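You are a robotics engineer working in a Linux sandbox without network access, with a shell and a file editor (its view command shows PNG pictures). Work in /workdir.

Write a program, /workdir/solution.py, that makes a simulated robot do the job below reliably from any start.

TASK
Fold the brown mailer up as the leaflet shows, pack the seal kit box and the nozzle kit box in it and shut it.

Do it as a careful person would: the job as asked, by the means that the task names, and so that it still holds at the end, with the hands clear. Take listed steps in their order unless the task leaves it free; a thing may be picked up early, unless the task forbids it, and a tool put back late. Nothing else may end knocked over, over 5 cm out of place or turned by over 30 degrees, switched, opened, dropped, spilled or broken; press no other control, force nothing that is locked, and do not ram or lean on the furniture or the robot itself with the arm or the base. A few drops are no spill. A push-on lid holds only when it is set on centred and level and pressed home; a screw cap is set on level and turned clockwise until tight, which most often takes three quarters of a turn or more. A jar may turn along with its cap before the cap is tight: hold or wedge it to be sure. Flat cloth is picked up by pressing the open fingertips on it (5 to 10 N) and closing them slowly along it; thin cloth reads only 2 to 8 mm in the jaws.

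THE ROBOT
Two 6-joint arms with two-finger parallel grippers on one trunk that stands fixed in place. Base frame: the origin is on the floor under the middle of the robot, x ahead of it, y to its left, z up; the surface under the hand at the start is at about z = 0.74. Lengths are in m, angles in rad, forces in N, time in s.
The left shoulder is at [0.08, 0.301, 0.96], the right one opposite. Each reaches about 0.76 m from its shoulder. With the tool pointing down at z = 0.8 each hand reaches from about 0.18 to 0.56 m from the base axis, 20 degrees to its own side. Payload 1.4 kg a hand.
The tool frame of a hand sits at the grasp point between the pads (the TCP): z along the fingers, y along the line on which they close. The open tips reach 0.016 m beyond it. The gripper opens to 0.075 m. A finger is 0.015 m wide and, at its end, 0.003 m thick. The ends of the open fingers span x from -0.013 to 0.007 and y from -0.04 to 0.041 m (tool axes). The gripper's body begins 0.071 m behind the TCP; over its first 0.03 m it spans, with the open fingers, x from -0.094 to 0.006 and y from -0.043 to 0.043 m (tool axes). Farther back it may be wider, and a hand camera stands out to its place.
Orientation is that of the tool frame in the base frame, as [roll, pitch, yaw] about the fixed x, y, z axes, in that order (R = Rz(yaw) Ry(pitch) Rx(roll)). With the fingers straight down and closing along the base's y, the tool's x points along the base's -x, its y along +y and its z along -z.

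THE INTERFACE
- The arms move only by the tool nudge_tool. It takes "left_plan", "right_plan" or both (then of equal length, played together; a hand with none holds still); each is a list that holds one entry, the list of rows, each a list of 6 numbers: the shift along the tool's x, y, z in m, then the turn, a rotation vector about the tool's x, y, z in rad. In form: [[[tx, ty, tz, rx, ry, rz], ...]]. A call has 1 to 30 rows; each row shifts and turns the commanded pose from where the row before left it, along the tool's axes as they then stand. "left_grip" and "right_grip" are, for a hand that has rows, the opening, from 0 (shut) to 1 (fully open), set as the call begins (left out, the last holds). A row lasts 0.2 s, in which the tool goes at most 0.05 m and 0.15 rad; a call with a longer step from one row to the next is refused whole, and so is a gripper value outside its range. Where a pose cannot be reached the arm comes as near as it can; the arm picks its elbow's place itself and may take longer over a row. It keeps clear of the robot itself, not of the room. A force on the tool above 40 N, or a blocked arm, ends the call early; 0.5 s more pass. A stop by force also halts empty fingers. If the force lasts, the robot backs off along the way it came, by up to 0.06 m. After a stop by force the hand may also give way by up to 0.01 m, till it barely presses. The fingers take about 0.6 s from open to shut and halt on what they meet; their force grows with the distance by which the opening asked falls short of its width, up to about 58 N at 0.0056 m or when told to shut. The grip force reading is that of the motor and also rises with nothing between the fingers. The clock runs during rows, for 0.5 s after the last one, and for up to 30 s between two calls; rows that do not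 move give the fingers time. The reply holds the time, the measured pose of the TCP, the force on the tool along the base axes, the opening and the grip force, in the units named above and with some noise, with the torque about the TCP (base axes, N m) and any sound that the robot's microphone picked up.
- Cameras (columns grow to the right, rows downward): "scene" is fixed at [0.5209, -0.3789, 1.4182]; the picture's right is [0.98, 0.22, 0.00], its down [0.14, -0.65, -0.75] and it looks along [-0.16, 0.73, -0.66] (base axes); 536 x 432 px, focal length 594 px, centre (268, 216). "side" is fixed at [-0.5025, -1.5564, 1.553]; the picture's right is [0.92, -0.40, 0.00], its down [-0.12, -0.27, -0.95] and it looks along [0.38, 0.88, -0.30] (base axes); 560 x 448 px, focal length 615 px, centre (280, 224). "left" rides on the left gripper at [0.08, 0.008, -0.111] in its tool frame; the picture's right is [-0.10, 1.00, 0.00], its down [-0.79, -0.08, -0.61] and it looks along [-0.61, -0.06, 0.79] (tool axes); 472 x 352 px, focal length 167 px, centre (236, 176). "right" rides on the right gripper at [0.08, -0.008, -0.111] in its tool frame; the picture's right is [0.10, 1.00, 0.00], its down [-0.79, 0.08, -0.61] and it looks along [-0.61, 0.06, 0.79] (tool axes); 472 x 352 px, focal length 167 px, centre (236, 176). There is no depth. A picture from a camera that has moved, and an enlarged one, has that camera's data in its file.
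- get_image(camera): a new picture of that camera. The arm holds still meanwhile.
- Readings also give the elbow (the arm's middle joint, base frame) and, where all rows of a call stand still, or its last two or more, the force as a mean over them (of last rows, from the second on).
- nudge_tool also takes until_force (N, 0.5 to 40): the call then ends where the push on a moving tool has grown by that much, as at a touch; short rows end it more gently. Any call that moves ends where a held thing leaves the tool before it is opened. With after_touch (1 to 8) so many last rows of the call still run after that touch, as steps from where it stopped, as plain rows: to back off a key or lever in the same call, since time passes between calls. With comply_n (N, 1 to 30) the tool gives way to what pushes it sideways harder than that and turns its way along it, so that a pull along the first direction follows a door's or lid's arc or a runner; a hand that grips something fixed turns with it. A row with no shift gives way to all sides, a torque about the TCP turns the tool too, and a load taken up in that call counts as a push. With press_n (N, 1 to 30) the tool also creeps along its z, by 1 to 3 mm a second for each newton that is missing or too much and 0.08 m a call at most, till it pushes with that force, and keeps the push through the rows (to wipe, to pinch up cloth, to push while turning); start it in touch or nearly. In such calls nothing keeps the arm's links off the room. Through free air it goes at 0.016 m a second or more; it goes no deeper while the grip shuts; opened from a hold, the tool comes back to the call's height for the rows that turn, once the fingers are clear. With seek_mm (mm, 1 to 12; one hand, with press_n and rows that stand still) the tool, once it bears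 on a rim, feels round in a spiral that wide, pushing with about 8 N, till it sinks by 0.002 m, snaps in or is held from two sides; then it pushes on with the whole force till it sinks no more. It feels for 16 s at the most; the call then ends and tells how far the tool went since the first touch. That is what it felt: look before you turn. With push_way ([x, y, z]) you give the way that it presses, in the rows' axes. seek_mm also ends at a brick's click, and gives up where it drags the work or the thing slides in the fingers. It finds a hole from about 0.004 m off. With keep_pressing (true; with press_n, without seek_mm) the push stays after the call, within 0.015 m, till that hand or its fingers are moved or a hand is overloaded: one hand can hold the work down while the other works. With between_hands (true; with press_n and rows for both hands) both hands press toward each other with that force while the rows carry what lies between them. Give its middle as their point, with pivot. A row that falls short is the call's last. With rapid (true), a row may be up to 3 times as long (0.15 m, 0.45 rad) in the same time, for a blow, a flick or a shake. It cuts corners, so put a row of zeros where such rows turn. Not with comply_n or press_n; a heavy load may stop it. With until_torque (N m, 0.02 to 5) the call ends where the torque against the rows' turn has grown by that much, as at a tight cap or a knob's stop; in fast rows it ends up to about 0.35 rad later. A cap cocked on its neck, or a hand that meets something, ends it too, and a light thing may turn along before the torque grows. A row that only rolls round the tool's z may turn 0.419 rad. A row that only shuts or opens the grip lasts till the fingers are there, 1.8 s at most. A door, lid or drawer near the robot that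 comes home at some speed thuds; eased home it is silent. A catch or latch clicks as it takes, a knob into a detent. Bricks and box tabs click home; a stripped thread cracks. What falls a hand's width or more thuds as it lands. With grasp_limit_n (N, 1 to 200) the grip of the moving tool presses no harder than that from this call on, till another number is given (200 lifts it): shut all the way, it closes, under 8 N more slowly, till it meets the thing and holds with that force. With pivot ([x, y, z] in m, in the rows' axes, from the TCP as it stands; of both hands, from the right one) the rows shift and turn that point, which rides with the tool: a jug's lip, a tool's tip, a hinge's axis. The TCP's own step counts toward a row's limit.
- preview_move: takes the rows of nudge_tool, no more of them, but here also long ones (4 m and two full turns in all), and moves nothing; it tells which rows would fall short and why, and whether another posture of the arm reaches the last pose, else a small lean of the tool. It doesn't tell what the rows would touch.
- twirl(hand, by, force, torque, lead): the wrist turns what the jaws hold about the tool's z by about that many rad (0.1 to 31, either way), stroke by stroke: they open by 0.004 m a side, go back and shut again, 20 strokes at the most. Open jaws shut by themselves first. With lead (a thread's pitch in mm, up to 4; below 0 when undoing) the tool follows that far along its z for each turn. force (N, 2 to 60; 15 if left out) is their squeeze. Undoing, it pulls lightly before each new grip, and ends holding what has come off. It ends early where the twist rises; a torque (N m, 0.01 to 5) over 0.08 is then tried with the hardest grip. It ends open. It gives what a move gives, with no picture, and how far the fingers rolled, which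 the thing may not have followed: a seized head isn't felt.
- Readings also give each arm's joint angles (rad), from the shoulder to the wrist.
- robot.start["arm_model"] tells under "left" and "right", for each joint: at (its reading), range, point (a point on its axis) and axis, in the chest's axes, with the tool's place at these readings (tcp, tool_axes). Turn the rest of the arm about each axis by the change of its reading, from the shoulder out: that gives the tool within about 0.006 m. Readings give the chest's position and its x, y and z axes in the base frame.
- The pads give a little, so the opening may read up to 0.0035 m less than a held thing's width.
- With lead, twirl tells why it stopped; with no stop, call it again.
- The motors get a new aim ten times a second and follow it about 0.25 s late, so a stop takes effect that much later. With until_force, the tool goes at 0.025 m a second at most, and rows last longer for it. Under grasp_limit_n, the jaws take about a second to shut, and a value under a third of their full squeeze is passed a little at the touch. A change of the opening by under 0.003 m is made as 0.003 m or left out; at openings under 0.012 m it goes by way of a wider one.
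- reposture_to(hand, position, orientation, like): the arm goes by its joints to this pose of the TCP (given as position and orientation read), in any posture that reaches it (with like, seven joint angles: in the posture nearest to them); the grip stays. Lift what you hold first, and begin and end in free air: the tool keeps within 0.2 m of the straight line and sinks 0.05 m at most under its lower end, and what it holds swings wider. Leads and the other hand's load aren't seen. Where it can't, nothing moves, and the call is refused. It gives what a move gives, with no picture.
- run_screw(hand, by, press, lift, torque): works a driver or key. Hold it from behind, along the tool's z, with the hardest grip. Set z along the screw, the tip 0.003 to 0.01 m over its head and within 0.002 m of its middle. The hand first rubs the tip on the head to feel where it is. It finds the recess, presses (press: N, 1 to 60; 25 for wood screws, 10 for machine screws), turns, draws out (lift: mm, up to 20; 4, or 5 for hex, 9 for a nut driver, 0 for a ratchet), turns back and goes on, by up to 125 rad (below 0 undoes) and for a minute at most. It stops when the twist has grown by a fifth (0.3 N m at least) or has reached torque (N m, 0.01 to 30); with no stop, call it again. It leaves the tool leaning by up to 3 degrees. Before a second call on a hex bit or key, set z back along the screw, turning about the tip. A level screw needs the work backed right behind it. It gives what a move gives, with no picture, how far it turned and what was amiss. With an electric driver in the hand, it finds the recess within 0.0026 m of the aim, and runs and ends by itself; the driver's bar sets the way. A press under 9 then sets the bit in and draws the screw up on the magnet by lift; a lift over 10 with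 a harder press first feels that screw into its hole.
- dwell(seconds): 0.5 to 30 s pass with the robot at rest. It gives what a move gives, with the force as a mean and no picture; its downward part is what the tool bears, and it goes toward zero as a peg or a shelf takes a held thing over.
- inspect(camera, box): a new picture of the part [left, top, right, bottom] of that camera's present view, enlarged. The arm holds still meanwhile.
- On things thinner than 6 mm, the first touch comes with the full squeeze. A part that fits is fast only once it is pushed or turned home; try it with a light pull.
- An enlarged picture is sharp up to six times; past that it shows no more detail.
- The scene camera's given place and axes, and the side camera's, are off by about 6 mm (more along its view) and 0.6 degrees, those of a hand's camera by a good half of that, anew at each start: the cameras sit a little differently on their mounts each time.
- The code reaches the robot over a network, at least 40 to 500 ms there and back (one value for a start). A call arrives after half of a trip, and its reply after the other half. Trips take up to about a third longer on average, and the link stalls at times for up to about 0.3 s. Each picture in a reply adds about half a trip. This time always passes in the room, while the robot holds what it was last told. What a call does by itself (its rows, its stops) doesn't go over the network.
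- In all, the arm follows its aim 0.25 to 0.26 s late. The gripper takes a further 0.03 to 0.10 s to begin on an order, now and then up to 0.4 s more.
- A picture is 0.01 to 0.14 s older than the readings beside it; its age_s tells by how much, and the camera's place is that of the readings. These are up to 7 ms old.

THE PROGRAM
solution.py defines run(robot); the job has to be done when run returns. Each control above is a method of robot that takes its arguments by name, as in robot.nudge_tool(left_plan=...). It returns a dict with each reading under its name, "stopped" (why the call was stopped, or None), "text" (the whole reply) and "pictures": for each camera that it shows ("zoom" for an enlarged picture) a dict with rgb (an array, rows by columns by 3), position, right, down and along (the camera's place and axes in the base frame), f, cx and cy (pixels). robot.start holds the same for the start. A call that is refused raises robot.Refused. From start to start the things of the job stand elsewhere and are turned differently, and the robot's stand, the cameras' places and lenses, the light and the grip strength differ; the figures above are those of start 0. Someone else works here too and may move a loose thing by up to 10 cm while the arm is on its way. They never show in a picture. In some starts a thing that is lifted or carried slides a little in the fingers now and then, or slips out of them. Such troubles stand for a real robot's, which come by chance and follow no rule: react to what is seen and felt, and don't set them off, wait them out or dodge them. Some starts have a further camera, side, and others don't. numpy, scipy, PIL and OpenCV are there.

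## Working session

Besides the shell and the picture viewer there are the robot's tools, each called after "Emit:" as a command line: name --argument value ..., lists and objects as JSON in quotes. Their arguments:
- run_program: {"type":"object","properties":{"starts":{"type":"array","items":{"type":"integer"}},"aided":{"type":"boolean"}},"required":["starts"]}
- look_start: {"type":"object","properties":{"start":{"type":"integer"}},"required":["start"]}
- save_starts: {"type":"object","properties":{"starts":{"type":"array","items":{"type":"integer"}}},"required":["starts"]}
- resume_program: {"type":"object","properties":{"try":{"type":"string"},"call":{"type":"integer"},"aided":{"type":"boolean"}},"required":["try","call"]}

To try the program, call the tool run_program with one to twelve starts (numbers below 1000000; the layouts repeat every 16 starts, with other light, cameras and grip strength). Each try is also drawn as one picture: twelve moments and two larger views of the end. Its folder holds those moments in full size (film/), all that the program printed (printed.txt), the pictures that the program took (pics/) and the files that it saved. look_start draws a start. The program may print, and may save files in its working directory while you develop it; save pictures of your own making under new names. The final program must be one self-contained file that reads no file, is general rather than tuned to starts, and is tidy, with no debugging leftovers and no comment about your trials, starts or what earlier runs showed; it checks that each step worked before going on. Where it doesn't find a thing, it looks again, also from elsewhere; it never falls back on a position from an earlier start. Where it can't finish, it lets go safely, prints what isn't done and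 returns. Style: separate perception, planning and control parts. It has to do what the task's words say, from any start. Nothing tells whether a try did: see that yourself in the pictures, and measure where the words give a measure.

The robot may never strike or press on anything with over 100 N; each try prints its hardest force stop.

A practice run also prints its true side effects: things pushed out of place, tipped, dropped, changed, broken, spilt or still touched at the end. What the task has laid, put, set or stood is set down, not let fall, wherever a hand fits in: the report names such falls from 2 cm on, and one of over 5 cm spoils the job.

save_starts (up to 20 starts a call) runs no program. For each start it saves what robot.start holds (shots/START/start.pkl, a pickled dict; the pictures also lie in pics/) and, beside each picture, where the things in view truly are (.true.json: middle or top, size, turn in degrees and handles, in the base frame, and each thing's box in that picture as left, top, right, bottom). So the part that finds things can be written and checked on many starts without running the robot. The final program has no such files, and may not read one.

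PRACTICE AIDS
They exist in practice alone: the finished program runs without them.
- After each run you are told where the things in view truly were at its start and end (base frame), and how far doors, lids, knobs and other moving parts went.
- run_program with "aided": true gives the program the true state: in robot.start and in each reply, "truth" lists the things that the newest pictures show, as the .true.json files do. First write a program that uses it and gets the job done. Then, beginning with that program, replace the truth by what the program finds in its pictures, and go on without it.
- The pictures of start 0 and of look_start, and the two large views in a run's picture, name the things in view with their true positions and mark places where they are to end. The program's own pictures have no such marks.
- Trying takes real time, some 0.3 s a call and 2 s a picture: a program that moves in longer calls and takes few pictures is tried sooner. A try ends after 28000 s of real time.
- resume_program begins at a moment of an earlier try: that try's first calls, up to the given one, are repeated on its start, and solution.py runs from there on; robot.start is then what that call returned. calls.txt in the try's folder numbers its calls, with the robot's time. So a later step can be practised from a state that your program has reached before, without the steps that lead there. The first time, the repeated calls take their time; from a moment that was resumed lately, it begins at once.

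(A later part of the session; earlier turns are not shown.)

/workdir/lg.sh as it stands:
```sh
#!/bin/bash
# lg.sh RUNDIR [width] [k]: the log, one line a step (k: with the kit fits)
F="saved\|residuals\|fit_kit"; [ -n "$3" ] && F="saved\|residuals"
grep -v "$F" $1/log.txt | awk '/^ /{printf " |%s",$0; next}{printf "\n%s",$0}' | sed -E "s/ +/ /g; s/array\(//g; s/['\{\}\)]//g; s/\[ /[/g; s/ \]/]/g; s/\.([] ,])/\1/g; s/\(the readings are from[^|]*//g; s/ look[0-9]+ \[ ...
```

```bash
cd /workdir && sed -n 420,760p p/g_strokes.py
```

```text
        return turn(PANELS[self.side + " outer"].axis, outer + fold)[:3, 2] * (0 if opening is None else 1.8 if opening else .7)

    def rolled(self, tool, angle):
        """The pinching hand, rolled inward about the wall's top edge. That drags the inner wall down into its slot."""
        edge = vec(SIDES[self.side] * (OUTER_X + BOARD / 2), 0, WALL_HEIGHT + BOARD / 2)
        return pose(edge) @ turn(Y, -SIDES[self.side] * angle) @ pose(-edge) @ tool

    def strokes(self):
        notes = dict(zip(("y", "flip", "pitch", "steep"), grid(range(-24, 13, 3), (1, -1), range(-40, 41, 5), (0, 1))))
        stations, outward = self.stations()[:-1:2] + self.stations()[-1:], SIDES[self.side] * X
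        tools, openings = (list(part) for part in zip(*(self.tool(notes, station) for station in stations)))
        near = pose(18 * outward) @ tools[0] if self.sprung else self.tool(notes, stations[0], 7)[0]
        far = near @ pose(-70 * Z) if self.sprung else pose(35 * outward + 8 * Z) @ near
        states = [self.angles] * 2 + [self.state(station) for station in stations + stations[-1:]]
        strokes = Strokes(np.stack([far, near, *tools, self.rolled(tools[-1], 12)], 1), np.stack(openings[:1] * 2 + openings + [openings[-1] + 20], 1),
                          states, (notes["pitch"] / 35) ** 2 + (notes["y"] / 30) ** 2 + notes["steep"],
                          touched=("floor",), held=side_panels(self.side), notes=notes)
        leaning = replace(strokes, states=[{**state, "lid": state["lid"] + 5} for state in states])
        return strokes.keep(card_room(leaning, 20), -19, 8, 1.5)        # a brush against the lid would tip the back wall over

    def holds(self, states):
        return wall_pinches(states[2::3])

    def outcome(self):
        return {f"{self.side} {name}": 90 for name in ("outer", "top", "inner", "front ear", "back ear")} | {"front": 90, "back": 90}

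    def done(self, scene):
        outer, top, inner = (scene.angles[f"{self.side} {name}"] for name in ("outer", "top", "inner"))
        return outer > 80 and outer + top + inner > 255


@dataclass
class Seat(Step):
    """The fingertips press on a rolled side wall, so that its tab goes all the way into the slot."""
    side: str
    PRESS, SECONDS, SHOWS = 16, 1, False
    done, outcome = Wrap.done, Wrap.outcome

    @property
    def name(self):
        return f"locking the {self.side} side wall"

    def strokes(self):
        strokes = pins([(SIDES[self.side] * 83, y, 67, abs(y) / 50) for y in (0, -10, 10)], [self.angles] * 2)
        strokes.tools[:, 0] = pose(10 * Z) @ strokes.tools[:, 0]
        return replace(strokes, cost=strokes.cost + 2 * (1 - np.abs(strokes.tools[:, 0, 0, 0])))


@dataclass
class Tuck(Step):
    """One hand shuts the lid. The back of one finger buckles the tuck flap forward and its tip presses it under.

    The other finger closes in on the lid, and the wedge between them is led down till the flap is inside the front wall.
    The first finger then lets go, and the second presses the lid home.
    """
    name = "shutting the lid"
    REACH = 39              # from the flap's crease to the fingertip
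    FLAT = 50               # the hand's lean while the finger lies on the flap's edge
    PINNED, SLOPE = 0, 15
    RELEASE = 68            # the lid's angle beyond which the second finger presses on it alone

    def stations(self):
        """Angles of the lid and the tuck flap, the hand's lean, the gap behind the lid (from the release on, the opening),
        and the force toward the back wall and downward."""
        lid, tuck, flat = self.angles["lid"], self.angles["tuck"], self.FLAT
        if lid < 22:
            curl = [(6, 18, flat, 75, 0, 1.3), (7, 36, flat, 75, 0, 1.8), (8, 55, flat, 75, 0, 2.2), (11, 72, flat - 4, 75, 0, 2.8),
                    (14, 88, 28, 40, 0, 3.3), (17, 103, 10, 14, 0, 3.9), (20, 114, -4, 4, 0, 4.5), (25, 122, -4, 0, -1.2, 5)]
        else:
            curl = [(lid, 80, 10, 12, 1.3, .5), (min(lid, 46), 95, 10, 10, 2.5, .6), (min(lid, 38), 110, 8, 4, 3.4, 1.2), (35, 122, 6, 0, 1, 3)]
        curl = [(max(station[0], lid * (lid < 22)), *station[1:]) for station in curl if station[1] >= min(tuck, 110)]
        lower = [(lid, 122, lid - 29, 0, -force / 4, force) for lid, force in ((35, 5), (45, 4.4), (55, 4.2), (63, 4.4))]
        press = [(68, 118, 36, 0, -1, 5), (70, 101, 22, 44, -1, 6), (72, 100, 10, 48, -1, 6), (75, 98, 2, 54, -1, 6),
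                 (79, 96, 0, 62, -1, 6), (85, 92, 0, 70, 0, 6.5), (92, 88, 0, 70, 0, 7)]
        return [(lid, tuck, *curl[0][2:4], 0, 0)] + curl + lower + press

    def state(self, station):
        wings = {side + " wing": max(self.angles[side + " wing"], 90 if station[0] > 20 else 0) for side in SIDES}
        return {**self.angles, **wings, "lid": station[0], "tuck": station[1]}

    def tool(self, notes, station, lift=0.0):
        """The hand's pose, its opening, and the point of it that bears on the card."""
        lid, tuck, lean, gap = station[:4]
        poses, flip = panel_poses(self.state(station)), np.asarray(notes["flip"])
        if lid > self.RELEASE and tuck > 85:
            spot, opening, finger = apply(poses["lid"], (0, TUCK_Y - self.REACH, 0)), gap, 1
        else:
            slope, beyond = max(lean + 9.5 - lid - tuck, 0), TUCK_END - TUCK_Y - self.REACH
            spot = apply(poses["tuck"], (0, TUCK_END - beyond * cos(slope), -beyond * sin(slope))) + TIP_THICKNESS * sin(max(lean, 0)) * Z
            opening, finger = min(apply(inverse(poses["lid"]), spot)[2] / max(cos(lid - lean), .1) + gap, 56 if lid < 22 else 70), -1
        at = np.stack([TIP_HALF_WIDTH * np.sign(notes["pitch"]), finger * flip * opening / 2, 0 * flip], -1)
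        axes = turn(X, lean) @ turn(Z, 90 - 90 * flip) @ TOOL_DOWN @ turn(Y, -notes["pitch"])
        return pose(spot + np.multiply.outer(notes["x"], X) + lift * Z) @ axes @ pose(-at), opening, at

    def strokes(self):
        notes = dict(zip(("x", "flip", "pitch"), grid((-20, 0, 20), (1, -1), range(-30, 31, 10))))
        stations = self.stations()
        stations = [(stations[0], 14)] + [(station, 0) for station in stations] + [(stations[-1], 70)]
        tools, openings, _ = zip(*(self.tool(notes, *station) for station in stations))
        return Strokes(np.stack(tools, 1), openings, [self.state(station) for station, _ in stations],
                       (notes["pitch"] / 20) ** 2 + (notes["x"] / 30) ** 2, held=("tuck", "lid", "front"), notes=notes)

    def holds(self, states):
        """A lid that already leans is pushed from the front, so the other hand's fingertips stand behind the mailer."""
        if self.angles["lid"] < 22:
            return None
        (axes, lean), wall = attitudes(70), panel_poses(self.angles)["back"]
        tools = from_behind("back", wall, axes, np.tile(vec(0, 98), (len(axes), 1)), shank(1, -1), 1.5)
        strokes = Strokes(np.repeat(tools[:, None], 2, 1), 0, states[1:3], (lean / 60) ** 2, held=("back",), notes={"at": np.zeros((len(axes), 3))})
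        return strokes[apply(inverse(wall), place_of(tools))[:, 2] > -10]

    def outcome(self):
        return SHUT

    def done(self, scene):
        return scene.angles["lid"] > 70 and scene.angles["lid"] + scene.angles["tuck"] > 164


class Shut(Step):
    """The fingertips hold the lid down until its crease has given up enough of its spring for the lid to stay."""
    name = "pressing the lid home"
    PRESS, SECONDS, SLOPE = 12, 20, Tuck.SLOPE

    def strokes(self):
        states = [self.angles] + [self.angles | SHUT]
        strokes = pins([(x, -22, WALL_HEIGHT + BOARD, abs(x) / 50) for x in (0, -25, 25)], states)
        strokes.tools[:, 0] = pose((14 + 74 * cos(self.angles["lid"])) * Z) @ strokes.tools[:, 0]
        return replace(strokes, held=("lid",))

    def outcome(self):
        return SHUT

    def done(self, scene):
        return scene.angles["lid"] > 86


# ======================================================================================
# Planning: packing
# ======================================================================================

@dataclass
class Pack(Step):
    """One hand takes a kit box across its width and lays it in the middle of the mailer, `level` above its floor."""
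    kit: Kit
    level: float

    @property
    def name(self):
        return f"packing the {self.kit.name}"

    def strokes(self):
        """The way down into the mailer and out again. The notes hold each grasp, in the frame of the box."""
        flip, pitch, about = grid((0, 180), range(-50, 51, 5), (0, 180))
        grasps = pose(np.multiply.outer(5 + TIP_HALF_WIDTH * np.abs(sin(pitch)), Z)) @ turn(Z, flip) @ TOOL_DOWN @ turn(Y, pitch)
        placed, width = pose((0, -3, BOARD + self.level), turn(Z, about)) @ grasps, self.kit.size[1]
        over = pose((0, -np.clip(9 + 1.5 * self.angles["lid"], 9, 18), 80 - self.level)) @ placed
        yielded = {**self.angles, "lid": min(self.angles["lid"], 2)}        # the hand may bend the lid back a little
        return Strokes(np.stack([over, placed, placed, over], 1), (width, width, width + 8, width + 8), [self.angles, yielded, yielded, self.angles],
                       (pitch / 35) ** 2, touched=("floor",), notes={"grasp": grasps})

    def taking(self, scene):
        """The candidates, each begun with the way down onto the box where it lies."""
        strokes = self.options[0]
        taken = inverse(scene.mailer) @ self.kit.place @ strokes.notes["grasp"]
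        return replace(strokes, tools=np.concatenate([np.stack([pose(45 * Z) @ taken, taken], 1), strokes.tools], 1),
                       openings=np.r_[FULL_OPENING, FULL_OPENING, strokes.openings[0]], states=[self.angles] * 2 + strokes.states)

    def takers(self, scene):
        """For each hand, the candidates with a grasp that it can make if the mailer is not in the way."""
        strokes, scene = self.taking(scene), scene.without(self.kit)
        down = replace(strokes, tools=strokes.tools[:, :2], openings=FULL_OPENING, notes={"number": np.arange(len(strokes))})
        kept = {hand: clear_of_room(within_reach(down, hand, scene.mailer), hand, scene) for hand in HANDS}
        return {hand: replace(self.options[0][some.notes["number"]], cost=some.cost) for hand, some in kept.items()}

    def rate(self, places, scene):
        return np.min([rough_cost(strokes, hand, places, scene.ground) for hand, strokes in self.takers(scene).items()], 0)

    def choose(self, scene):
        strokes = self.taking(scene)
        strokes = strokes.keep(card_room(replace(strokes, states=strokes.states[:2]), 0), 4, 12, 3)
        return cheapest(Choice(hand, feasible(strokes, hand, scene.without(self.kit))[:1]) for hand in HANDS)

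    def done(self, scene):
        return self.kit not in scene.kits


@dataclass
class Drag(Step):
    """The fingertips press on a kit box that cannot be taken where it lies, and draw it to a better place."""
    kit: Kit
    OVERHANG = 14

    @property
    def name(self):
        return f"drawing the {self.kit.name} nearer"

    def strokes(self):
        return pins([(0, 0, 300, 0)], [self.angles] * 2)

    def rate(self, places, scene):
        return np.zeros(len(places))

    def shifts(self, scene):
        """Shifts along a clear way to a place within easy reach and with room round it, the best first."""
        x, y = grid(*[range(-300, 301, 20)] * 2)
        shifts, ground = np.c_[x, y, 0 * x], scene.without(self.kit).ground.with_blocks(blocks(scene.points()))
        rim = apply(self.kit.place, along_edges(self.kit.corners[[0, 2, 6, 4]], 15))
        ways = rim + np.linspace(0, 1, 12)[:, None, None] * shifts[:, None, None]
        room = np.minimum(ground.at(ground.room, ways), ground.at(ground.support, ways)).min(-1)
        reach = np.min([np.linalg.norm((place_of(self.kit.place) + shifts - SHOULDER[hand])[:, :2], axis=1) for hand in HANDS], 0)
        cost = np.hypot(x, y) / 200 + np.maximum(np.abs(reach - 390) - 90, 0) / 25 + np.maximum(70 - room[:, -1], 0) / 20
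        cost[(room.min(1) < min(room[0, 0], 20)) | (np.hypot(x, y) < 30)] = np.inf
        order, sector = np.argsort(cost), np.c_[np.degrees(np.arctan2(y, x)) // 20, np.hypot(x, y) > 110]
        firsts = order[np.sort(np.unique(sector[order], axis=0, return_index=True)[1])]
        return [(shifts[number], cost[number]) for number in firsts[:14] if np.isfinite(cost[number])]

    def presses(self):
        """Fingertips on the top of the box, or leaning fingers, which would slide there, over an edge. The notes hold the way out over it."""
        place, (length, width, height), states = self.kit.place, self.kit.size, [self.angles] * 6
        presses = pins([(*apply(place, (x, 0, height)), abs(x) / 10) for x in (0, -12, 12)], states, 30)
        presses.notes["out"] = np.zeros((len(presses), 3))
        for out in (X, -X, Y, -Y):
            spots = [(*apply(place, (out / 2 + share * np.cross(Z, out) + Z) * (length, width, height)), .5 + 3 * abs(share)) for share in (-.25, 0, .25)]
            hooks = pins(spots, states, 70)
            hooks.notes["out"] = np.tile(place[:3, :3] @ out, (len(hooks), 1))
            hooks = replace(hooks, tools=hooks.tools @ pose(self.OVERHANG * Z))
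            presses += hooks[(hooks.tools[:, 0, :3, 2] @ place[:3, :3] @ out > .5) & (hooks.tools[:, 0, 2, 0] < .05)]
        presses.notes["kit"] = np.tile(place_of(place), (len(presses), 1))
        return presses[np.max([joint_margin(solve(hand, presses.tools[:, 0])) for hand in HANDS], 0) > .08]

    def choose(self, scene):
        presses, best = self.presses(), None
        for shift, cost in self.shifts(scene):
            some = presses[presses.notes["out"] @ unit(shift) <= -.8 * np.linalg.norm(presses.notes["out"], axis=1)]
            some = some[some.cost + cost < (best.cost if best else np.inf)].thinned(600)
            way = np.array([25 * Z, 0 * Z, shift / 3, shift * 2 / 3, shift, shift + 25 * Z])
            strokes = clear_of_card(replace(some, tools=inverse(scene.mailer) @ pose(way) @ some.tools, cost=some.cost + cost))
            best = cheapest([best] + [Choice(hand, feasible(strokes, hand, scene.without(self.kit))[:1]) for hand in HANDS])
        return best

    def done(self, scene):
        takers = Pack(self.kit, 0, angles=scene.angles).takers(scene) if self.kit in scene.kits else None
        return not takers or any(((strokes.cost < 3) & (strokes.notes["grasp"][:, 2, 2] < -cos(22))).any() for strokes in takers.values())


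# ======================================================================================
# Planning: where the mailer lies for each stage of the work
# ======================================================================================

PLACES = on_table(*grid(range(260, 521, 20), range(-280, 381, 20), range(-180, 180, 10)))


def has_handle(scene):
    return scene.angles["front"] > 45


def open_places(scene):
    """The places to which the mailer may be moved as it is."""
    x, y = grid(*[range(-200, 201, 20)] * 2)
    return PLACES if has_handle(scene) else pose(np.c_[x, y, 0 * x]) @ scene.mailer


def crowding(places, states, ground, arriving=True):
    """How tight these places are for the card in these shapes: 0 with room to spare, over 1 where it does not fit."""
    points = np.vstack([card_points(state) for state in states])
    points = points[np.unique(np.floor(points / 16), axis=0, return_index=True)[1]]
    low, high = points[points[:, 2] < 45], points[points[:, 2] >= 45]
    low = low[np.unique(np.floor(low[:, :2] / 16), axis=0, return_index=True)[1]]
    pressed, lacks = low[(np.abs(low[:, 0]) < TOP_X) & (low[:, 1] > -HALF_DEPTH) & (low[:, 2] < 2)], []
    for some in np.array_split(places, len(places) // 1000 + 1):
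        lying, raised = apply(some, low), apply(some, np.vstack([high, 45 * Z]))
        lacks.append(np.max([arriving * (45 - ground.at(ground.room, lying).min(1)) / 30,
                             arriving * (-5 - ground.at(ground.support, lying).min(1)) / 60,
                             (25 - ground.at(ground.support, apply(some, pressed)).min(1)) / (25 if arriving else 45),
                             (15 - ground.clearance(raised)) / 15, (20 - above_trunk(raised)) / 20], 0))
    return np.maximum(np.concatenate(lacks), 0)


def slide(start, goal, count):
    """Evenly spaced places on the straight way between places on the table."""
    t = np.linspace(0, 1, count)
    x, y = (start[..., k, 3, None] + t * (goal - start)[..., k, 3, None] for k in (0, 1))
    return on_table(x, y, yaw_of(start)[..., None] + t * wrap(yaw_of(goal) - yaw_of(start))[..., None])


def find_slide(scene, goal):
    """Places along a way on which the mailer can be slid to a goal, straight or with one bend; None if there is none."""
    start, shape, bends = scene.mailer, [scene.angles], open_places(scene)
    bends = bends[np.argsort(carry_length(start, bends) + carry_length(bends, goal))[:3000]]
    bends = np.concatenate([slide(start, goal, 3)[1:2], bends[crowding(bends, shape, scene.ground) < 1][::6]])
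    ways = np.concatenate([slide(start, bends, 8), slide(bends, goal, 8)[:, 1:]], 1)
    tightest = crowding(ways.reshape(-1, 4, 4), shape, scene.ground).reshape(len(ways), -1)
    worst, least = tightest.max(1), tightest[0, [0, -1]].max()
    cost = (carry_length(start, bends) + carry_length(bends, goal)) / 150 + 3 * np.maximum(worst, max(least, .4)) ** 2
    cost[1:] += .3
    return ways[cost.argmin()] if worst[cost.argmin()] <= max(1.15, least + .2) else None


def in_turn(steps, angles):
    """The steps, each planned for the shape that those before it leave."""
    planned = []
    for step in steps:
        planned.append(replace(step, angles=angles))
        angles = {**angles, **planned[-1].outcome()}
    return planned


def find_place(steps, scene, stay=True):
    """The best place within the mailer's reach at which all of these planned steps can be made, if there is one."""
    places = np.concatenate([scene.mailer[None], open_places(scene)])
    states = [state for step in steps for state in step.options[0].states[1::2]]
    tight = np.r_[crowding(places[:1], states, scene.ground, False), crowding(places[1:], states, scene.ground)]
    base = np.where(tight < 1, 2 * tight ** 2 + 1.5 + carry_length(scene.mailer, places) / 200, np.inf)
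    base[0] = min(2 * tight[0] ** 2, 2) if stay and tight[0] < 1.5 else np.inf
    rough = base.copy()
    for step in sorted(steps, key=lambda step: len(step.options[0])):
        alive = np.flatnonzero(np.isfinite(rough))
        rough[alive] += step.rate(places[alive], scene) if len(alive) else 0
    best, least, bar, order, shunned = None, np.inf, np.inf, list(steps), np.zeros(len(places))
    for count in range(60):
        number = (rough + shunned).argmin()
        if rough[number] + shunned[number] >= bar or count > 20 and best is not None:
            break
        cost, there = base[number], replace(scene, mailer=places[number])
        for step in list(order):
            choice = step.choose(there)
            cost += choice.cost if choice else np.inf
            if cost >= least:
                order.sort(key=lambda other: other is not step)
                break
        if cost < least and (number == 0 or find_slide(scene, places[number]) is not None):
            best, least, bar = places[number], cost, (cost + rough[number]) / 2
        shunned += np.exp(-(carry_length(places[number], places) / 45) ** 2)
        shunned[number] = np.inf
    log('   places', (tight < 1).sum(), np.isfinite(rough).sum(), 'tried', count, 'rough', rough.min(), 'best', least, order[0].name)  #D
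    return best
```

```bash
cd /workdir && cat p/i_hands.py
```

```text
class Hands:
    """Makes the strokes that have been planned. Each begins with the hand at its first station."""
    SETTING_TIME = 10       # a crease that is held bent for so long springs back less

    def __init__(self, arms, eyes, scene):
        self.arms, self.eyes, self.scene = arms, eyes, scene
        self.lookouts = {}

    def router(self, hand, avoid=None):
        other = self.arms.points(OTHER[hand])
        return Router(hand, FULL_OPENING, self.scene, [np.vstack(both) for both in zip(other, avoid)] if avoid else other)

    def park(self, hand, avoid=None, slope=Step.SLOPE):
        """Takes a hand out of the way, to where its camera sees the mailer. `avoid` is where the other arm is to go."""
        arms, router = self.arms, self.router(hand, avoid)
        place, tool = self.lookouts.get((hand, slope), (None, None))
        if place is None or carry_length(place, self.scene.mailer) > 45 or router.clearance(solve(hand, tool[None]))[0] < 20:
            tool = lookout(hand, arms.models[hand].mount, router, self.scene.points(), place_of(self.eyes.scene_camera), slope)
            self.lookouts[hand, slope] = self.scene.mailer, tool
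        if max(apart(arms.last[hand].tool, tool)) > 3:
            arms.travel(hand, tool, arms.opening(hand), self.scene)

    def park_both(self, slope=Step.SLOPE):
        """Parks both hands as far as it can. The one may have to wait for the other."""
        for hand in sorted(HANDS, key=lambda hand: -self.arms.tool(hand)[2, 3]) * 2:
            with suppress(Trouble):
                self.park(hand, slope=slope)

    def clear_for(self, hand, strokes):
        """Parks the other hand clear of a stroke, and of the card as the stroke moves it."""
        card = apply(self.scene.mailer, np.vstack([card_points(state)[::12] for state in strokes.states]))
        on_hand, *others = (points[::3] for points in swept_points(strokes, hand, self.scene.mailer))
        self.park(OTHER[hand], (np.vstack([on_hand, card]), *others))

    def approach(self, hand, strokes):
        self.arms.travel(hand, self.scene.mailer @ strokes.tools[0, 0], strokes.openings[0, 0], self.scene)

    @staticmethod
    def poised(hold, tool):
        """Where a holding hand comes from and goes back to."""
        return pose(10 * Z) @ tool if "at" in hold.notes else tool @ pose(-40 * Z)

    def approach_hold(self, hand, hold):
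        self.arms.travel(hand, self.poised(hold, self.scene.mailer @ hold.tools[0, 0]), hold.openings[0, 0], self.scene)

    def hold(self, hand, hold):
        """Presses the card down with the fingertips, or takes it by a wall."""
        arms, tool = self.arms, self.scene.mailer @ hold.tools[0, 0]
        if "at" in hold.notes:
            arms.move({hand: [Way(tool, at=hold.notes["at"][0]), Way(tool, -hold.press * Z, hold.notes["at"][0])]}, step=5)
        else:
            arms.move({hand: [Way(tool)]})
            self.pinch(hand, "the wall")
            arms.move({hand: [Way(tool, -hold.press * Z)]})

    def release(self, hand, hold):
        arms, tool = self.arms, self.scene.mailer @ hold.tools[0, 0]
        arms.move({hand: [Way(tool)]}, rest=1)
        if "at" not in hold.notes:
            arms.grip(hand, hold.openings[0, 0])
        arms.move({hand: [Way(self.poised(hold, tool))]})

    def pinch(self, hand, what, force=40):
        self.arms.grip(hand, 0, force, rest=5)
        if self.arms.opening(hand) < .8:
            raise Trouble(f"{what} is not in the {hand} hand")

    def let_go(self):
        """Stops pressing and holding, and draws each hand that is near the card back and up."""
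        arms = self.arms
        for hand in HANDS:
            with suppress(Trouble):
                arms.move({hand: [Way(arms.tool(hand))]}, rest=3)
            if arms.grips[hand] < arms.opening(hand) - .8:
                with suppress(Trouble):
                    arms.grip(hand, min(arms.opening(hand) + 18, FULL_OPENING))
        for hand in sorted(HANDS, key=lambda hand: -arms.tool(hand)[2, 3]):
            tools = arms.tool(hand) @ pose(np.outer(range(0, 71, 10), -Z))
            tools = np.concatenate([tools, pose(np.outer(np.arange(0, TABLE_Z + 140 - tools[-1, 2, 3], 10), Z)) @ tools[-1]])
            q = solve(hand, tools)
            gaps = np.minimum(arm_gap(arm_parts(hand, q, FULL_OPENING), arms.points(OTHER[hand])), 1000 * (joint_margin(q) - .04))
            count = np.argmin(np.r_[gaps >= min(gaps[0], 10) - 3, False])
            if np.linalg.norm(self.scene.points() - place_of(tools[0]), axis=1).min() < 80:
                with suppress(Trouble):
                    arms.move({hand: [Way(tool) for tool in tools[:count]]}, step=11)

    def roll(self, roll, choice, squeeze=9):
        arms, mailer, hand, notes, press = self.arms, self.scene.mailer, choice.hand, choice.notes, roll.PRESS

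        def way(lean, opening, height=0.0, force=press, pull=0.0):
            tool, pin = roll.tool(notes, lean, opening, height)
            return Way(mailer @ tool, -force * Z - pull * mailer[:3, :3] @ PANELS[roll.flap].out, pin)

        arms.move({hand: [way(-3.5, FULL_OPENING, 12, 0)]})
        for _ in range(6):
            flat = roll.rest < 8
            leans = (-3.5, 0, 3, 6, 10, 18, 26, 34) if flat else np.linspace(0, notes["lean"], 7)
            arms.move({hand: [way(leans[0], FULL_OPENING, force=0), way(leans[0], FULL_OPENING)]}, step=5)
            ways = [way(lean, roll.opening(lean, roll.carried(lean)) - 3, pull=3) for lean in leans]
            arms.move({hand: ways[:1]}, rest=5, openings={hand: roll.length - 15 if flat else 0}, grasp_limit_n=squeeze)
            w0 = arms.opening(hand)  #D
            arms.move({hand: ways[1:]}, swing=2.5 if flat else 4.5, rest=1)
            self.note(f'rest {roll.rest:.0f} w0 {w0:.1f} w {arms.opening(hand):.1f}')  #D
            bend = roll.carried(leans[-1]) if arms.opening(hand) > roll.length - 12.5 or not flat else 0
            if bend - leans[-1] > 40:
                arms.move({hand: [way(notes["lean"], BOARD, force=.7 * press)]}, step=10, rest=2, grasp_limit_n=2 * squeeze)
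                bend = roll.END if arms.opening(hand) < 20 else bend
            if bend >= roll.END:
                arms.wait(self.SETTING_TIME)
            arms.move({hand: [way(leans[-1] * .9, FULL_OPENING, 0, press / 2)]}, step=15, rest=1, openings={hand: FULL_OPENING},
                      grasp_limit_n=200)
            arms.move({hand: [way(leans[-1] * .6, FULL_OPENING, 0, 4), way(leans[-1] * .3, FULL_OPENING, 6, 0)]})
            if bend >= roll.END:
                return
            if not bend:
                break
            roll = roll.raised(max(roll.rest, .85 * sprung_back(bend)))
        raise Trouble(f"the {roll.flap} flap did not come up")

    def hoist(self, hoist, choice):
        arms, mailer, hand, notes = self.arms, self.scene.mailer, choice.hand, choice.notes
        ways = [Way(mailer @ hoist.tool(notes, station), mailer[:3, :3] @ hoist.force(station), (TUCK_END - TUCK_Y - hoist.DEPTH) * Z)
                for station in hoist.stations(notes["lean"])]
        arms.move({hand: ways[:1]})
        self.pinch(hand, "the tuck flap", 200)
        arms.move({hand: ways[1:hoist.FARTHEST + 1]}, step=10, swing=5, rest=2)
        self.note('farthest')  #D
        arms.wait(self.SETTING_TIME)
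        arms.move({hand: ways[hoist.FARTHEST + 1:]}, step=10, swing=5, rest=1)
        self.leave(choice)

    def leave(self, choice):
        """Opens the hand and takes it to the last station."""
        self.arms.grip(choice.hand, choice.stroke.openings[0, -1])
        self.arms.move({choice.hand: [Way(self.scene.mailer @ choice.stroke.tools[0, -1])]})

    def sweep(self, sweep, choice):
        arms, mailer, hand, notes = self.arms, self.scene.mailer, choice.hand, choice.notes

        def way(angle, gap=0.0):
            return Way(mailer @ sweep.tool(notes, angle, gap), mailer[:3, :3] @ sweep.force(notes, angle))

        arms.move({hand: [way(angle) for angle in np.linspace(sweep.angles[sweep.flap], sweep.END + sweep.BEYOND, 13)]}, step=5)
        if sweep.PRESS:
            down = unit(mailer[:3, :3] @ sweep.normal(sweep.END) - 3 * Z)
            arms.move({hand: [Way(way(sweep.END + 8).tool, sweep.PRESS * down)]}, rest=4)
            arms.move({hand: [Way(way(sweep.END).tool, .6 * sweep.PRESS * down)]})
        arms.wait(self.SETTING_TIME)
        self.note('held')  #D
        back = np.linspace(sweep.END, sprung_back(sweep.END), 4)
        arms.move({hand: [Way(way(angle).tool) for angle in back] + [Way(way(back[-1], 8).tool)]}, step=5)

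    def lead(self, lead, choice):
        arms, hand, (_, grip, *way, upright, _) = self.arms, choice.hand, self.scene.mailer @ choice.stroke.tools[0]
        arms.move({hand: [Way(grip)]})
        self.pinch(hand, "the front wall")
        for part in np.array_split(way, 2):
            arms.move({hand: [Way(tool) for tool in part]}, step=10, swing=4, rest=3)
            self.note('part')  #D
        arms.move({hand: [Way(upright, -3 * Z)]}, swing=4, rest=3)
        arms.move({hand: [Way(upright)]})
        self.leave(choice)
        self.scene.mailer = self.scene.mailer @ lead.places[-1]

    def stand(self, _, choice):
        arms, hand, (_, grip, half, upright, _) = self.arms, choice.hand, self.scene.mailer @ choice.stroke.tools[0]
        arms.move({hand: [Way(grip)]})
        self.pinch(hand, "the ear")
        arms.move({hand: [Way(tool, -4 * Z) for tool in (grip, half, upright)]}, swing=4, rest=5)
        self.note('upright')  #D
        arms.move({hand: [Way(upright)]})
        self.leave(choice)

    def wrap(self, wrap, choice):
        arms, mailer, hand, notes = self.arms, self.scene.mailer, choice.hand, choice.notes
        lead, other = np.zeros(3), OTHER[hand]
        arms.move({hand: [Way(mailer @ choice.stroke.tools[0, 1])]})
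        for station in wrap.stations():
            tool, opening = wrap.tool(notes, station)
            arms.move({hand: [Way(mailer @ pose(lead) @ tool, mailer[:3, :3] @ wrap.force(station))]}, step=9, rest=int(station[1] > 100),
                      openings={hand: opening}, grasp_limit_n=200)
            if opening > 0:
                lead = np.clip(lead + (0, .4, .6) * place_of(tool - inverse(mailer) @ arms.tool(hand)), -25, 25)
            if station[1] in (55, 120, 160): self.note(f'{station[1]} lead {lead[1:]}')  #D
        arms.grip(hand, 0, 25)
        self.note('pinched')  #D
        self.scene.angles.update(wrap.state(wrap.stations()[-1]))
        for _ in range(3):
            if not arms.clicks:
                self.pinch_again(hand, mailer @ pose(wrap.HIGHER * Z) @ tool)
            if not arms.clicks:
                self.release(other, choice.hold)
                self.park(other)
                self.lock(wrap, hand)
                self.approach_hold(other, choice.hold)
                self.hold(other, choice.hold)
        arms.move({hand: [Way(arms.tool(hand))]}, rest=3, openings={hand: 38}, grasp_limit_n=200)
        self.note('opened')  #D
        arms.move({hand: [Way(arms.last[hand].tool @ pose(-85 * Z))]})
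        self.note('left')  #D

    def pinch_again(self, hand, tool):
        """Eases the grip on a side wall, creeps to this pose and takes the wall anew."""
        arms, aim = self.arms, tool
        arms.move({hand: [Way(arms.tool(hand))]}, rest=2, openings={hand: 16}, grasp_limit_n=200)
        for _ in range(3):
            arms.move({hand: [Way(aim)]}, rest=1)
            aim = pose(.8 * place_of(tool - arms.tool(hand))) @ aim
        arms.grip(hand, 0, 18, rest=6)
        self.note('again')  #D

    def lock(self, wrap, hand):
        """Rolls the hand that pinches a side wall inward against its own grip, until the tab clicks into its slot."""
        arms, mailer = self.arms, self.scene.mailer
        pinch = arms.tool(hand)
        for angle, moment in ((0, 0), (3, 800), (7, 1300), (11, 1500), (15, 1600), (19, 1700)):
            if not arms.clicks:
                twist = -SIDES[wrap.side] * moment * mailer[:3, 1]
                arms.move({hand: [Way(mailer @ wrap.rolled(inverse(mailer) @ pinch, angle), -15 * Z, moment=twist)]}, swing=2, rest=2)
                self.note(f'rolled {angle} clicks {arms.clicks} roll {np.degrees(to_rotvec(inverse(mailer)@arms.tool(hand)@inverse(pinch)@mailer))}')  #D
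        arms.move({hand: [Way(pinch, -8 * Z), Way(pinch)]}, swing=4, rest=1)
        self.note('unrolled')  #D

    def press(self, step, choice):
        arms, hand, at, (above, *way) = self.arms, choice.hand, choice.notes["at"], self.scene.mailer @ choice.stroke.tools[0]
        arms.move({hand: [Way(tool, at=at) for tool in way] + [Way(way[-1], -step.PRESS * Z, at)]}, step=5, rest=2)
        self.note('pressed')  #D
        arms.wait(step.SECONDS)
        arms.move({hand: [Way(way[-1]), Way(above)]})

    def slide(self, choice, offset=0 * Z, force=8):
        """Presses the fingertips down at the second station and draws along what they press on. Gives the shift."""
        arms, hand, at, (_, *way, _) = self.arms, choice.hand, choice.notes["at"], pose(offset) @ self.scene.mailer @ choice.stroke.tools[0]
        arms.move({hand: [Way(pose(10 * Z) @ way[0], at=at), Way(way[0], at=at), Way(way[0], -force * Z, at)]}, step=5, rest=2)
        self.note('pressed')  #D
        for tool in way[1:]:
            arms.move({hand: [Way(tool, force * (.4 * unit(place_of(way[-1] - way[0])) - Z), at)]}, step=6)
            self.note('dragged')  #D
            if (tool - arms.tool(hand))[2, 3] > 15:
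                break
        arms.move({hand: [Way(tool), Way(pose(25 * Z) @ tool)]})
        return pose(place_of(tool - way[0]))

    def drag(self, drag, choice):
        drag.kit.place = self.slide(choice, place_of(drag.kit.place) - choice.notes["kit"], 4 if choice.notes["out"].any() else 6) @ drag.kit.place

    def shove(self, _, choice):
        self.scene.mailer = self.slide(choice) @ self.scene.mailer

    def tuck(self, tuck, choice):
        arms, mailer, hand, lead = self.arms, self.scene.mailer, choice.hand, np.zeros(3)
        for station in tuck.stations():
            tool, opening, at = tuck.tool(choice.notes, station)
            force = mailer[:3, :3] @ (0, station[4], -station[5])
            arms.move({hand: [Way(mailer @ pose(lead) @ tool, force, at)]}, step=7, swing=5, rest=1, openings={hand: opening}, grasp_limit_n=200)
            lag = apply(tool, at) - apply(inverse(mailer) @ arms.tool(hand), at)
            lead = np.clip(lead + .6 * (lag - 3 * Y), (0, 0, -6), (0, 15, 10 if station[0] < 55 else 2))
            self.note(f'{np.round(station[:2])} lag {lag[1:]}')  #D
        arms.move({hand: [Way(mailer @ tool, -12 * Z, at)]})
        arms.wait(self.SETTING_TIME)
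        arms.move({hand: [Way(mailer @ tool), Way(mailer @ choice.stroke.tools[0, -1])]})

    def pack(self, pack, choice, check):
        arms, hand, kit, scene = self.arms, choice.hand, pack.kit, self.scene
        grasp, (over, placed) = kit.place @ choice.notes["grasp"], scene.mailer @ choice.stroke.tools[0, 2:4]

        def held():
            return abs(arms.opening(hand) - kit.size[1]) < 6

        def carry(tool):
            arms.travel(hand, tool, kit.size[1], scene.without(kit), (Solid([kit.corners], 8, 2, 30), inverse(choice.notes["grasp"])))
            if not held():
                raise Trouble(f"the {kit.name} has slipped out of the hand")

        def set_down(tool, opening):
            arms.move({hand: [Way(pose(20 * Z) @ tool), Way(tool, -2 * Z)]}, step=6, rest=2)
            self.note('placed')  #D
            if (arms.tool(hand) - tool)[2, 3] > 17:
                raise Trouble(f"the {kit.name} has met something on its way down")
            arms.move({hand: [Way(tool)]}, rest=3, openings={hand: opening})
            kit.place = tool @ inverse(choice.notes["grasp"])

        arms.move({hand: [Way(pose(25 * Z) @ grasp), Way(grasp)]}, rest=1)
        arms.grip(hand, 0, 20, rest=6)
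        self.note('grasped')  #D
        if not held():
            raise Trouble(f"the {kit.name} is not in the hand")
        try:
            arms.move({hand: [Way(pose(30 * Z) @ grasp)]}, rest=3)
            carry(over)
            self.note('over')  #D
            check(hand)
            set_down(placed, choice.stroke.openings[0, 4])
        except Trouble:
            if held():
                carry(pose(30 * Z) @ grasp)
                set_down(grasp, FULL_OPENING)
            raise
        arms.move({hand: [Way(pose(20 * Z) @ placed), Way(over)]})

    def make(self, step, choice, check):
        """Makes a step. `check` is given the first hand to arrive, just before it touches anything."""
        hand, other, self.arms.clicks = choice.hand, OTHER[choice.hand], 0
        strokes = {Roll: self.roll, Hoist: self.hoist, Sweep: self.sweep, Shove: self.shove, Lead: self.lead, Stand: self.stand, Wrap: self.wrap,
                   Seat: self.press, Shut: self.press, Drag: self.drag, Pack: partial(self.pack, check=check), Tuck: self.tuck}
        if choice.hold:
            self.clear_for(other, choice.hold)
            self.approach_hold(other, choice.hold)
            check(other)
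            self.hold(other, choice.hold)
            self.approach(hand, choice.stroke)
        else:
            self.clear_for(hand, choice.stroke)
            self.approach(hand, choice.stroke)
            check(hand, getattr(step, "kit", None))
        next(stroke for kind, stroke in strokes.items() if isinstance(step, kind))(step, choice)
        if choice.hold:
            self.release(other, choice.hold)
        self.scene.angles.update(step.outcome())
```

```bash
cd /workdir && ./lg.sh runs/091_start68 200 | head -70; ls runs/091_start68 | head -80
```

```text
blank [352.5 317.5 -126] 0.9 [scene, left]
survey took 115.71 sim 148.2
moved [0 -0.3 -0.1]
frame [-4.7 3.2 0.8]
seal kit box error [0.8 1] -0.25
nozzle kit box error [-0.5 -0] 0.25 | places 33 33 tried 1 rough 0.34 best 0.55 raising the front flap
MOVE [347 317.8 -124.1] [347 317.8 -124.1]
STEP raising the front flap left 0.5 spot=-40.0 flip=-1.0 pitch=15.0 lean=51.0 | [80] rest 0 w0 67.6 w 49.3 L err[2 1.1 -7.3] w49.3 
TROUBLE the front flap did not come up | [83] trouble L err[0.4 0.5 -0.5] w75.0 dM=[0.4 1.2 0.1] front=13 | @90 ag=0.98/747 dM=[0.4 1.1 0.1] front=12 
STEP raising the front flap left 1.0 spot=40.0 flip=-1.0 pitch=-5.0 lean=51.0 | [99] rest 12 w0 64.5 w 57.7 L err[-0.2 -2.9 -3.2] w57.7 | [104] rest 31 w0 61.7 w 50.5 L err[-0.6 -3 -1.6] w50.5 | [110]
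MOVE [350.6 317.2 -124] [320 280 -50]
STEP moving the mailer left 1.7 x=28.0 flip=-1.0 pitch=15.0 | [130] part L err[-2.6 1.4 1.3] w2.8 | [131] part L err[-2.3 -0.1 1.8] w2.8 | @142 ag=0.97/965 dM=[2 4.7 -0.7] lfe=1 
STEP raising the tuck flap left 0.1 spot=-35.0 flip=-1.0 pitch=0.0 lean=51.0 | [153] rest 0 w0 64.2 w 43.7 L err[1.6 -1.7 -8.1] w43.7 
TROUBLE the tuck flap did not come up | [156] trouble L err[-0.1 0.7 2.3] w74.7 dM=[-0 -8.9 0.2] tuck=10 | @164 ag=0.98/929 dM=[-0.2 -8.9 0.1] tuck=11 
STEP raising the tuck flap left 0.2 spot=-35.0 flip=1.0 pitch=-5.0 lean=51.0 | [173] rest 11 w0 70.7 w 35.0 L err[-3.4 -6.3 -10.9] w35.0 | [178] rest 34 w0 63.2 w 51.2 L err[-0.9 1.5 1.8] w51.2 | [184
STEP raising the back wall left 2.5 x=30.0 flip=-1.0 pitch=0.0 lean=12.0 | [208] farthest L err[5.8 -3.4 1.2] w2.2 R err[5.5 -1.9 -6.8] w0.0 | @222 ag=0.97/806 dM=[-2.1 -0.8 0.8] back=82 lid=6 tuck=3 
STEP creasing the front wall left 1.9 spot=[60 -104] follow=0.0 | [238] held L err[-1.8 0.3 -1.5] w0.0 R err[4.7 -4.2 -6.4] w0.0 dM=[0 0.1 0.1] front=148 lfe=-28 rfe=-28 | @249 ag=0.94/828 dM=[-0.2 0.
STEP creasing the back wall left 1.3 spot=[60 104] follow=0.2 | [264] held L err[-1.3 2.1 -1.9] w0.0 R err[4.5 -7.6 -6.1] w0.0 dM=[0.2 -0.1 0.2] front=86 back=146 lbe=-22 rbe=-22 | @275 ag=0.95/842 dM
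MOVE [303.7 264.9 -48.5] [360 200 -100]
STEP moving the mailer left 0.2 x=50.0 flip=-1.0 pitch=0.0 | [286] part L err[-0.6 3 0.7] w2.5 | [287] part L err[0.2 2.8 0.4] w2.5 | @297 ag=0.96/853 dM=[-0.5 2 -0] tuck=2 lfe=-11 lw=-0 rbe=-10 rw=0 
STEP folding the left back ear left 1.5 spot=[-122 70] follow=0.2 | [311] held L err[-0.8 4.2 2.6] w0.0 R err[5.9 -1.8 -4.5] w0.0 | @321 ag=0.98/845 dM=[-0.8 -1.9 0.9] back=74 lbe=89 ri=-1 
STEP folding the right back ear right 2.7 spot=[122 70] follow=0.4 | [334] held L err[-4.2 -0.6 -1.8] w0.0 R err[-3.2 4.9 9.1] w0.0 | @344 ag=0.97/820 dM=[0.1 -0.1 -0] back=66 rbe=88 
STEP folding the right front ear right 0.9 spot=[122 -70] follow=0.0 | [357] held L err[-4.6 -1.7 -1.5] w0.0 R err[-6.3 -13.9 4.7] w0.0 | @367 ag=0.97/780 dM=[-11.4 17.5 13.1] back=69 rfe=117 
STEP folding the left front ear left 1.0 spot=[-122 -63] follow=0.0 | [383] held L err[1.2 -9.3 -0.2] w0.0 R err[6.7 -4.2 -5.4] w0.0 | @393 ag=0.96/899 dM=[0.2 -0.1 -0] front=78 lfe=94 
STEP raising the left side wall left 0.1 x=-28.0 flip=1.0 pitch=0.0 | [404] part L err[-1.2 1 0.1] w2.5 | [405] part L err[-0.6 0.1 1.6] w2.5 | @413 ag=0.96/820 dM=[0.8 3.3 -0.5] front=87 lo=24 
STEP raising the right side wall left 0.8 x=-28.0 flip=-1.0 pitch=-30.0 | [423] part L err[0.5 0.8 2.3] w2.5 | [424] part L err[9.9 2.2 22.4] w2.5 | @433 ag=0.67/538 dM=[34.7 6 1.8] back=74 lid=3 lw=-
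ABORT the mailer is not in sight
took 1067.87

00.st
01.st
02.st
03.st
04.st
05.st
06.st
07.st
08.st
09.st
10.st
calls.txt
film
film.png
log.txt
look00.pkl
look01.pkl
look02.pkl
look03.pkl
look04.pkl
look05.pkl
look06.pkl
look07.pkl
look08.pkl
look09.pkl
look10.pkl
look11.pkl
look12.pkl
look13.pkl
look14.pkl
look15.pkl
look16.pkl
look17.pkl
look18.pkl
look19.pkl
look20.pkl
look21.pkl
look22.pkl
look23.pkl
look24.pkl
look25.pkl
look26.pkl
look27.pkl
look28.pkl
look29.pkl
look30.pkl
look31.pkl
look32.pkl
look33.pkl
look34.pkl
look35.pkl
look36.pkl
pics
printed.txt
s000.png
s001.png
s002.png
s003.png
solution.py
```

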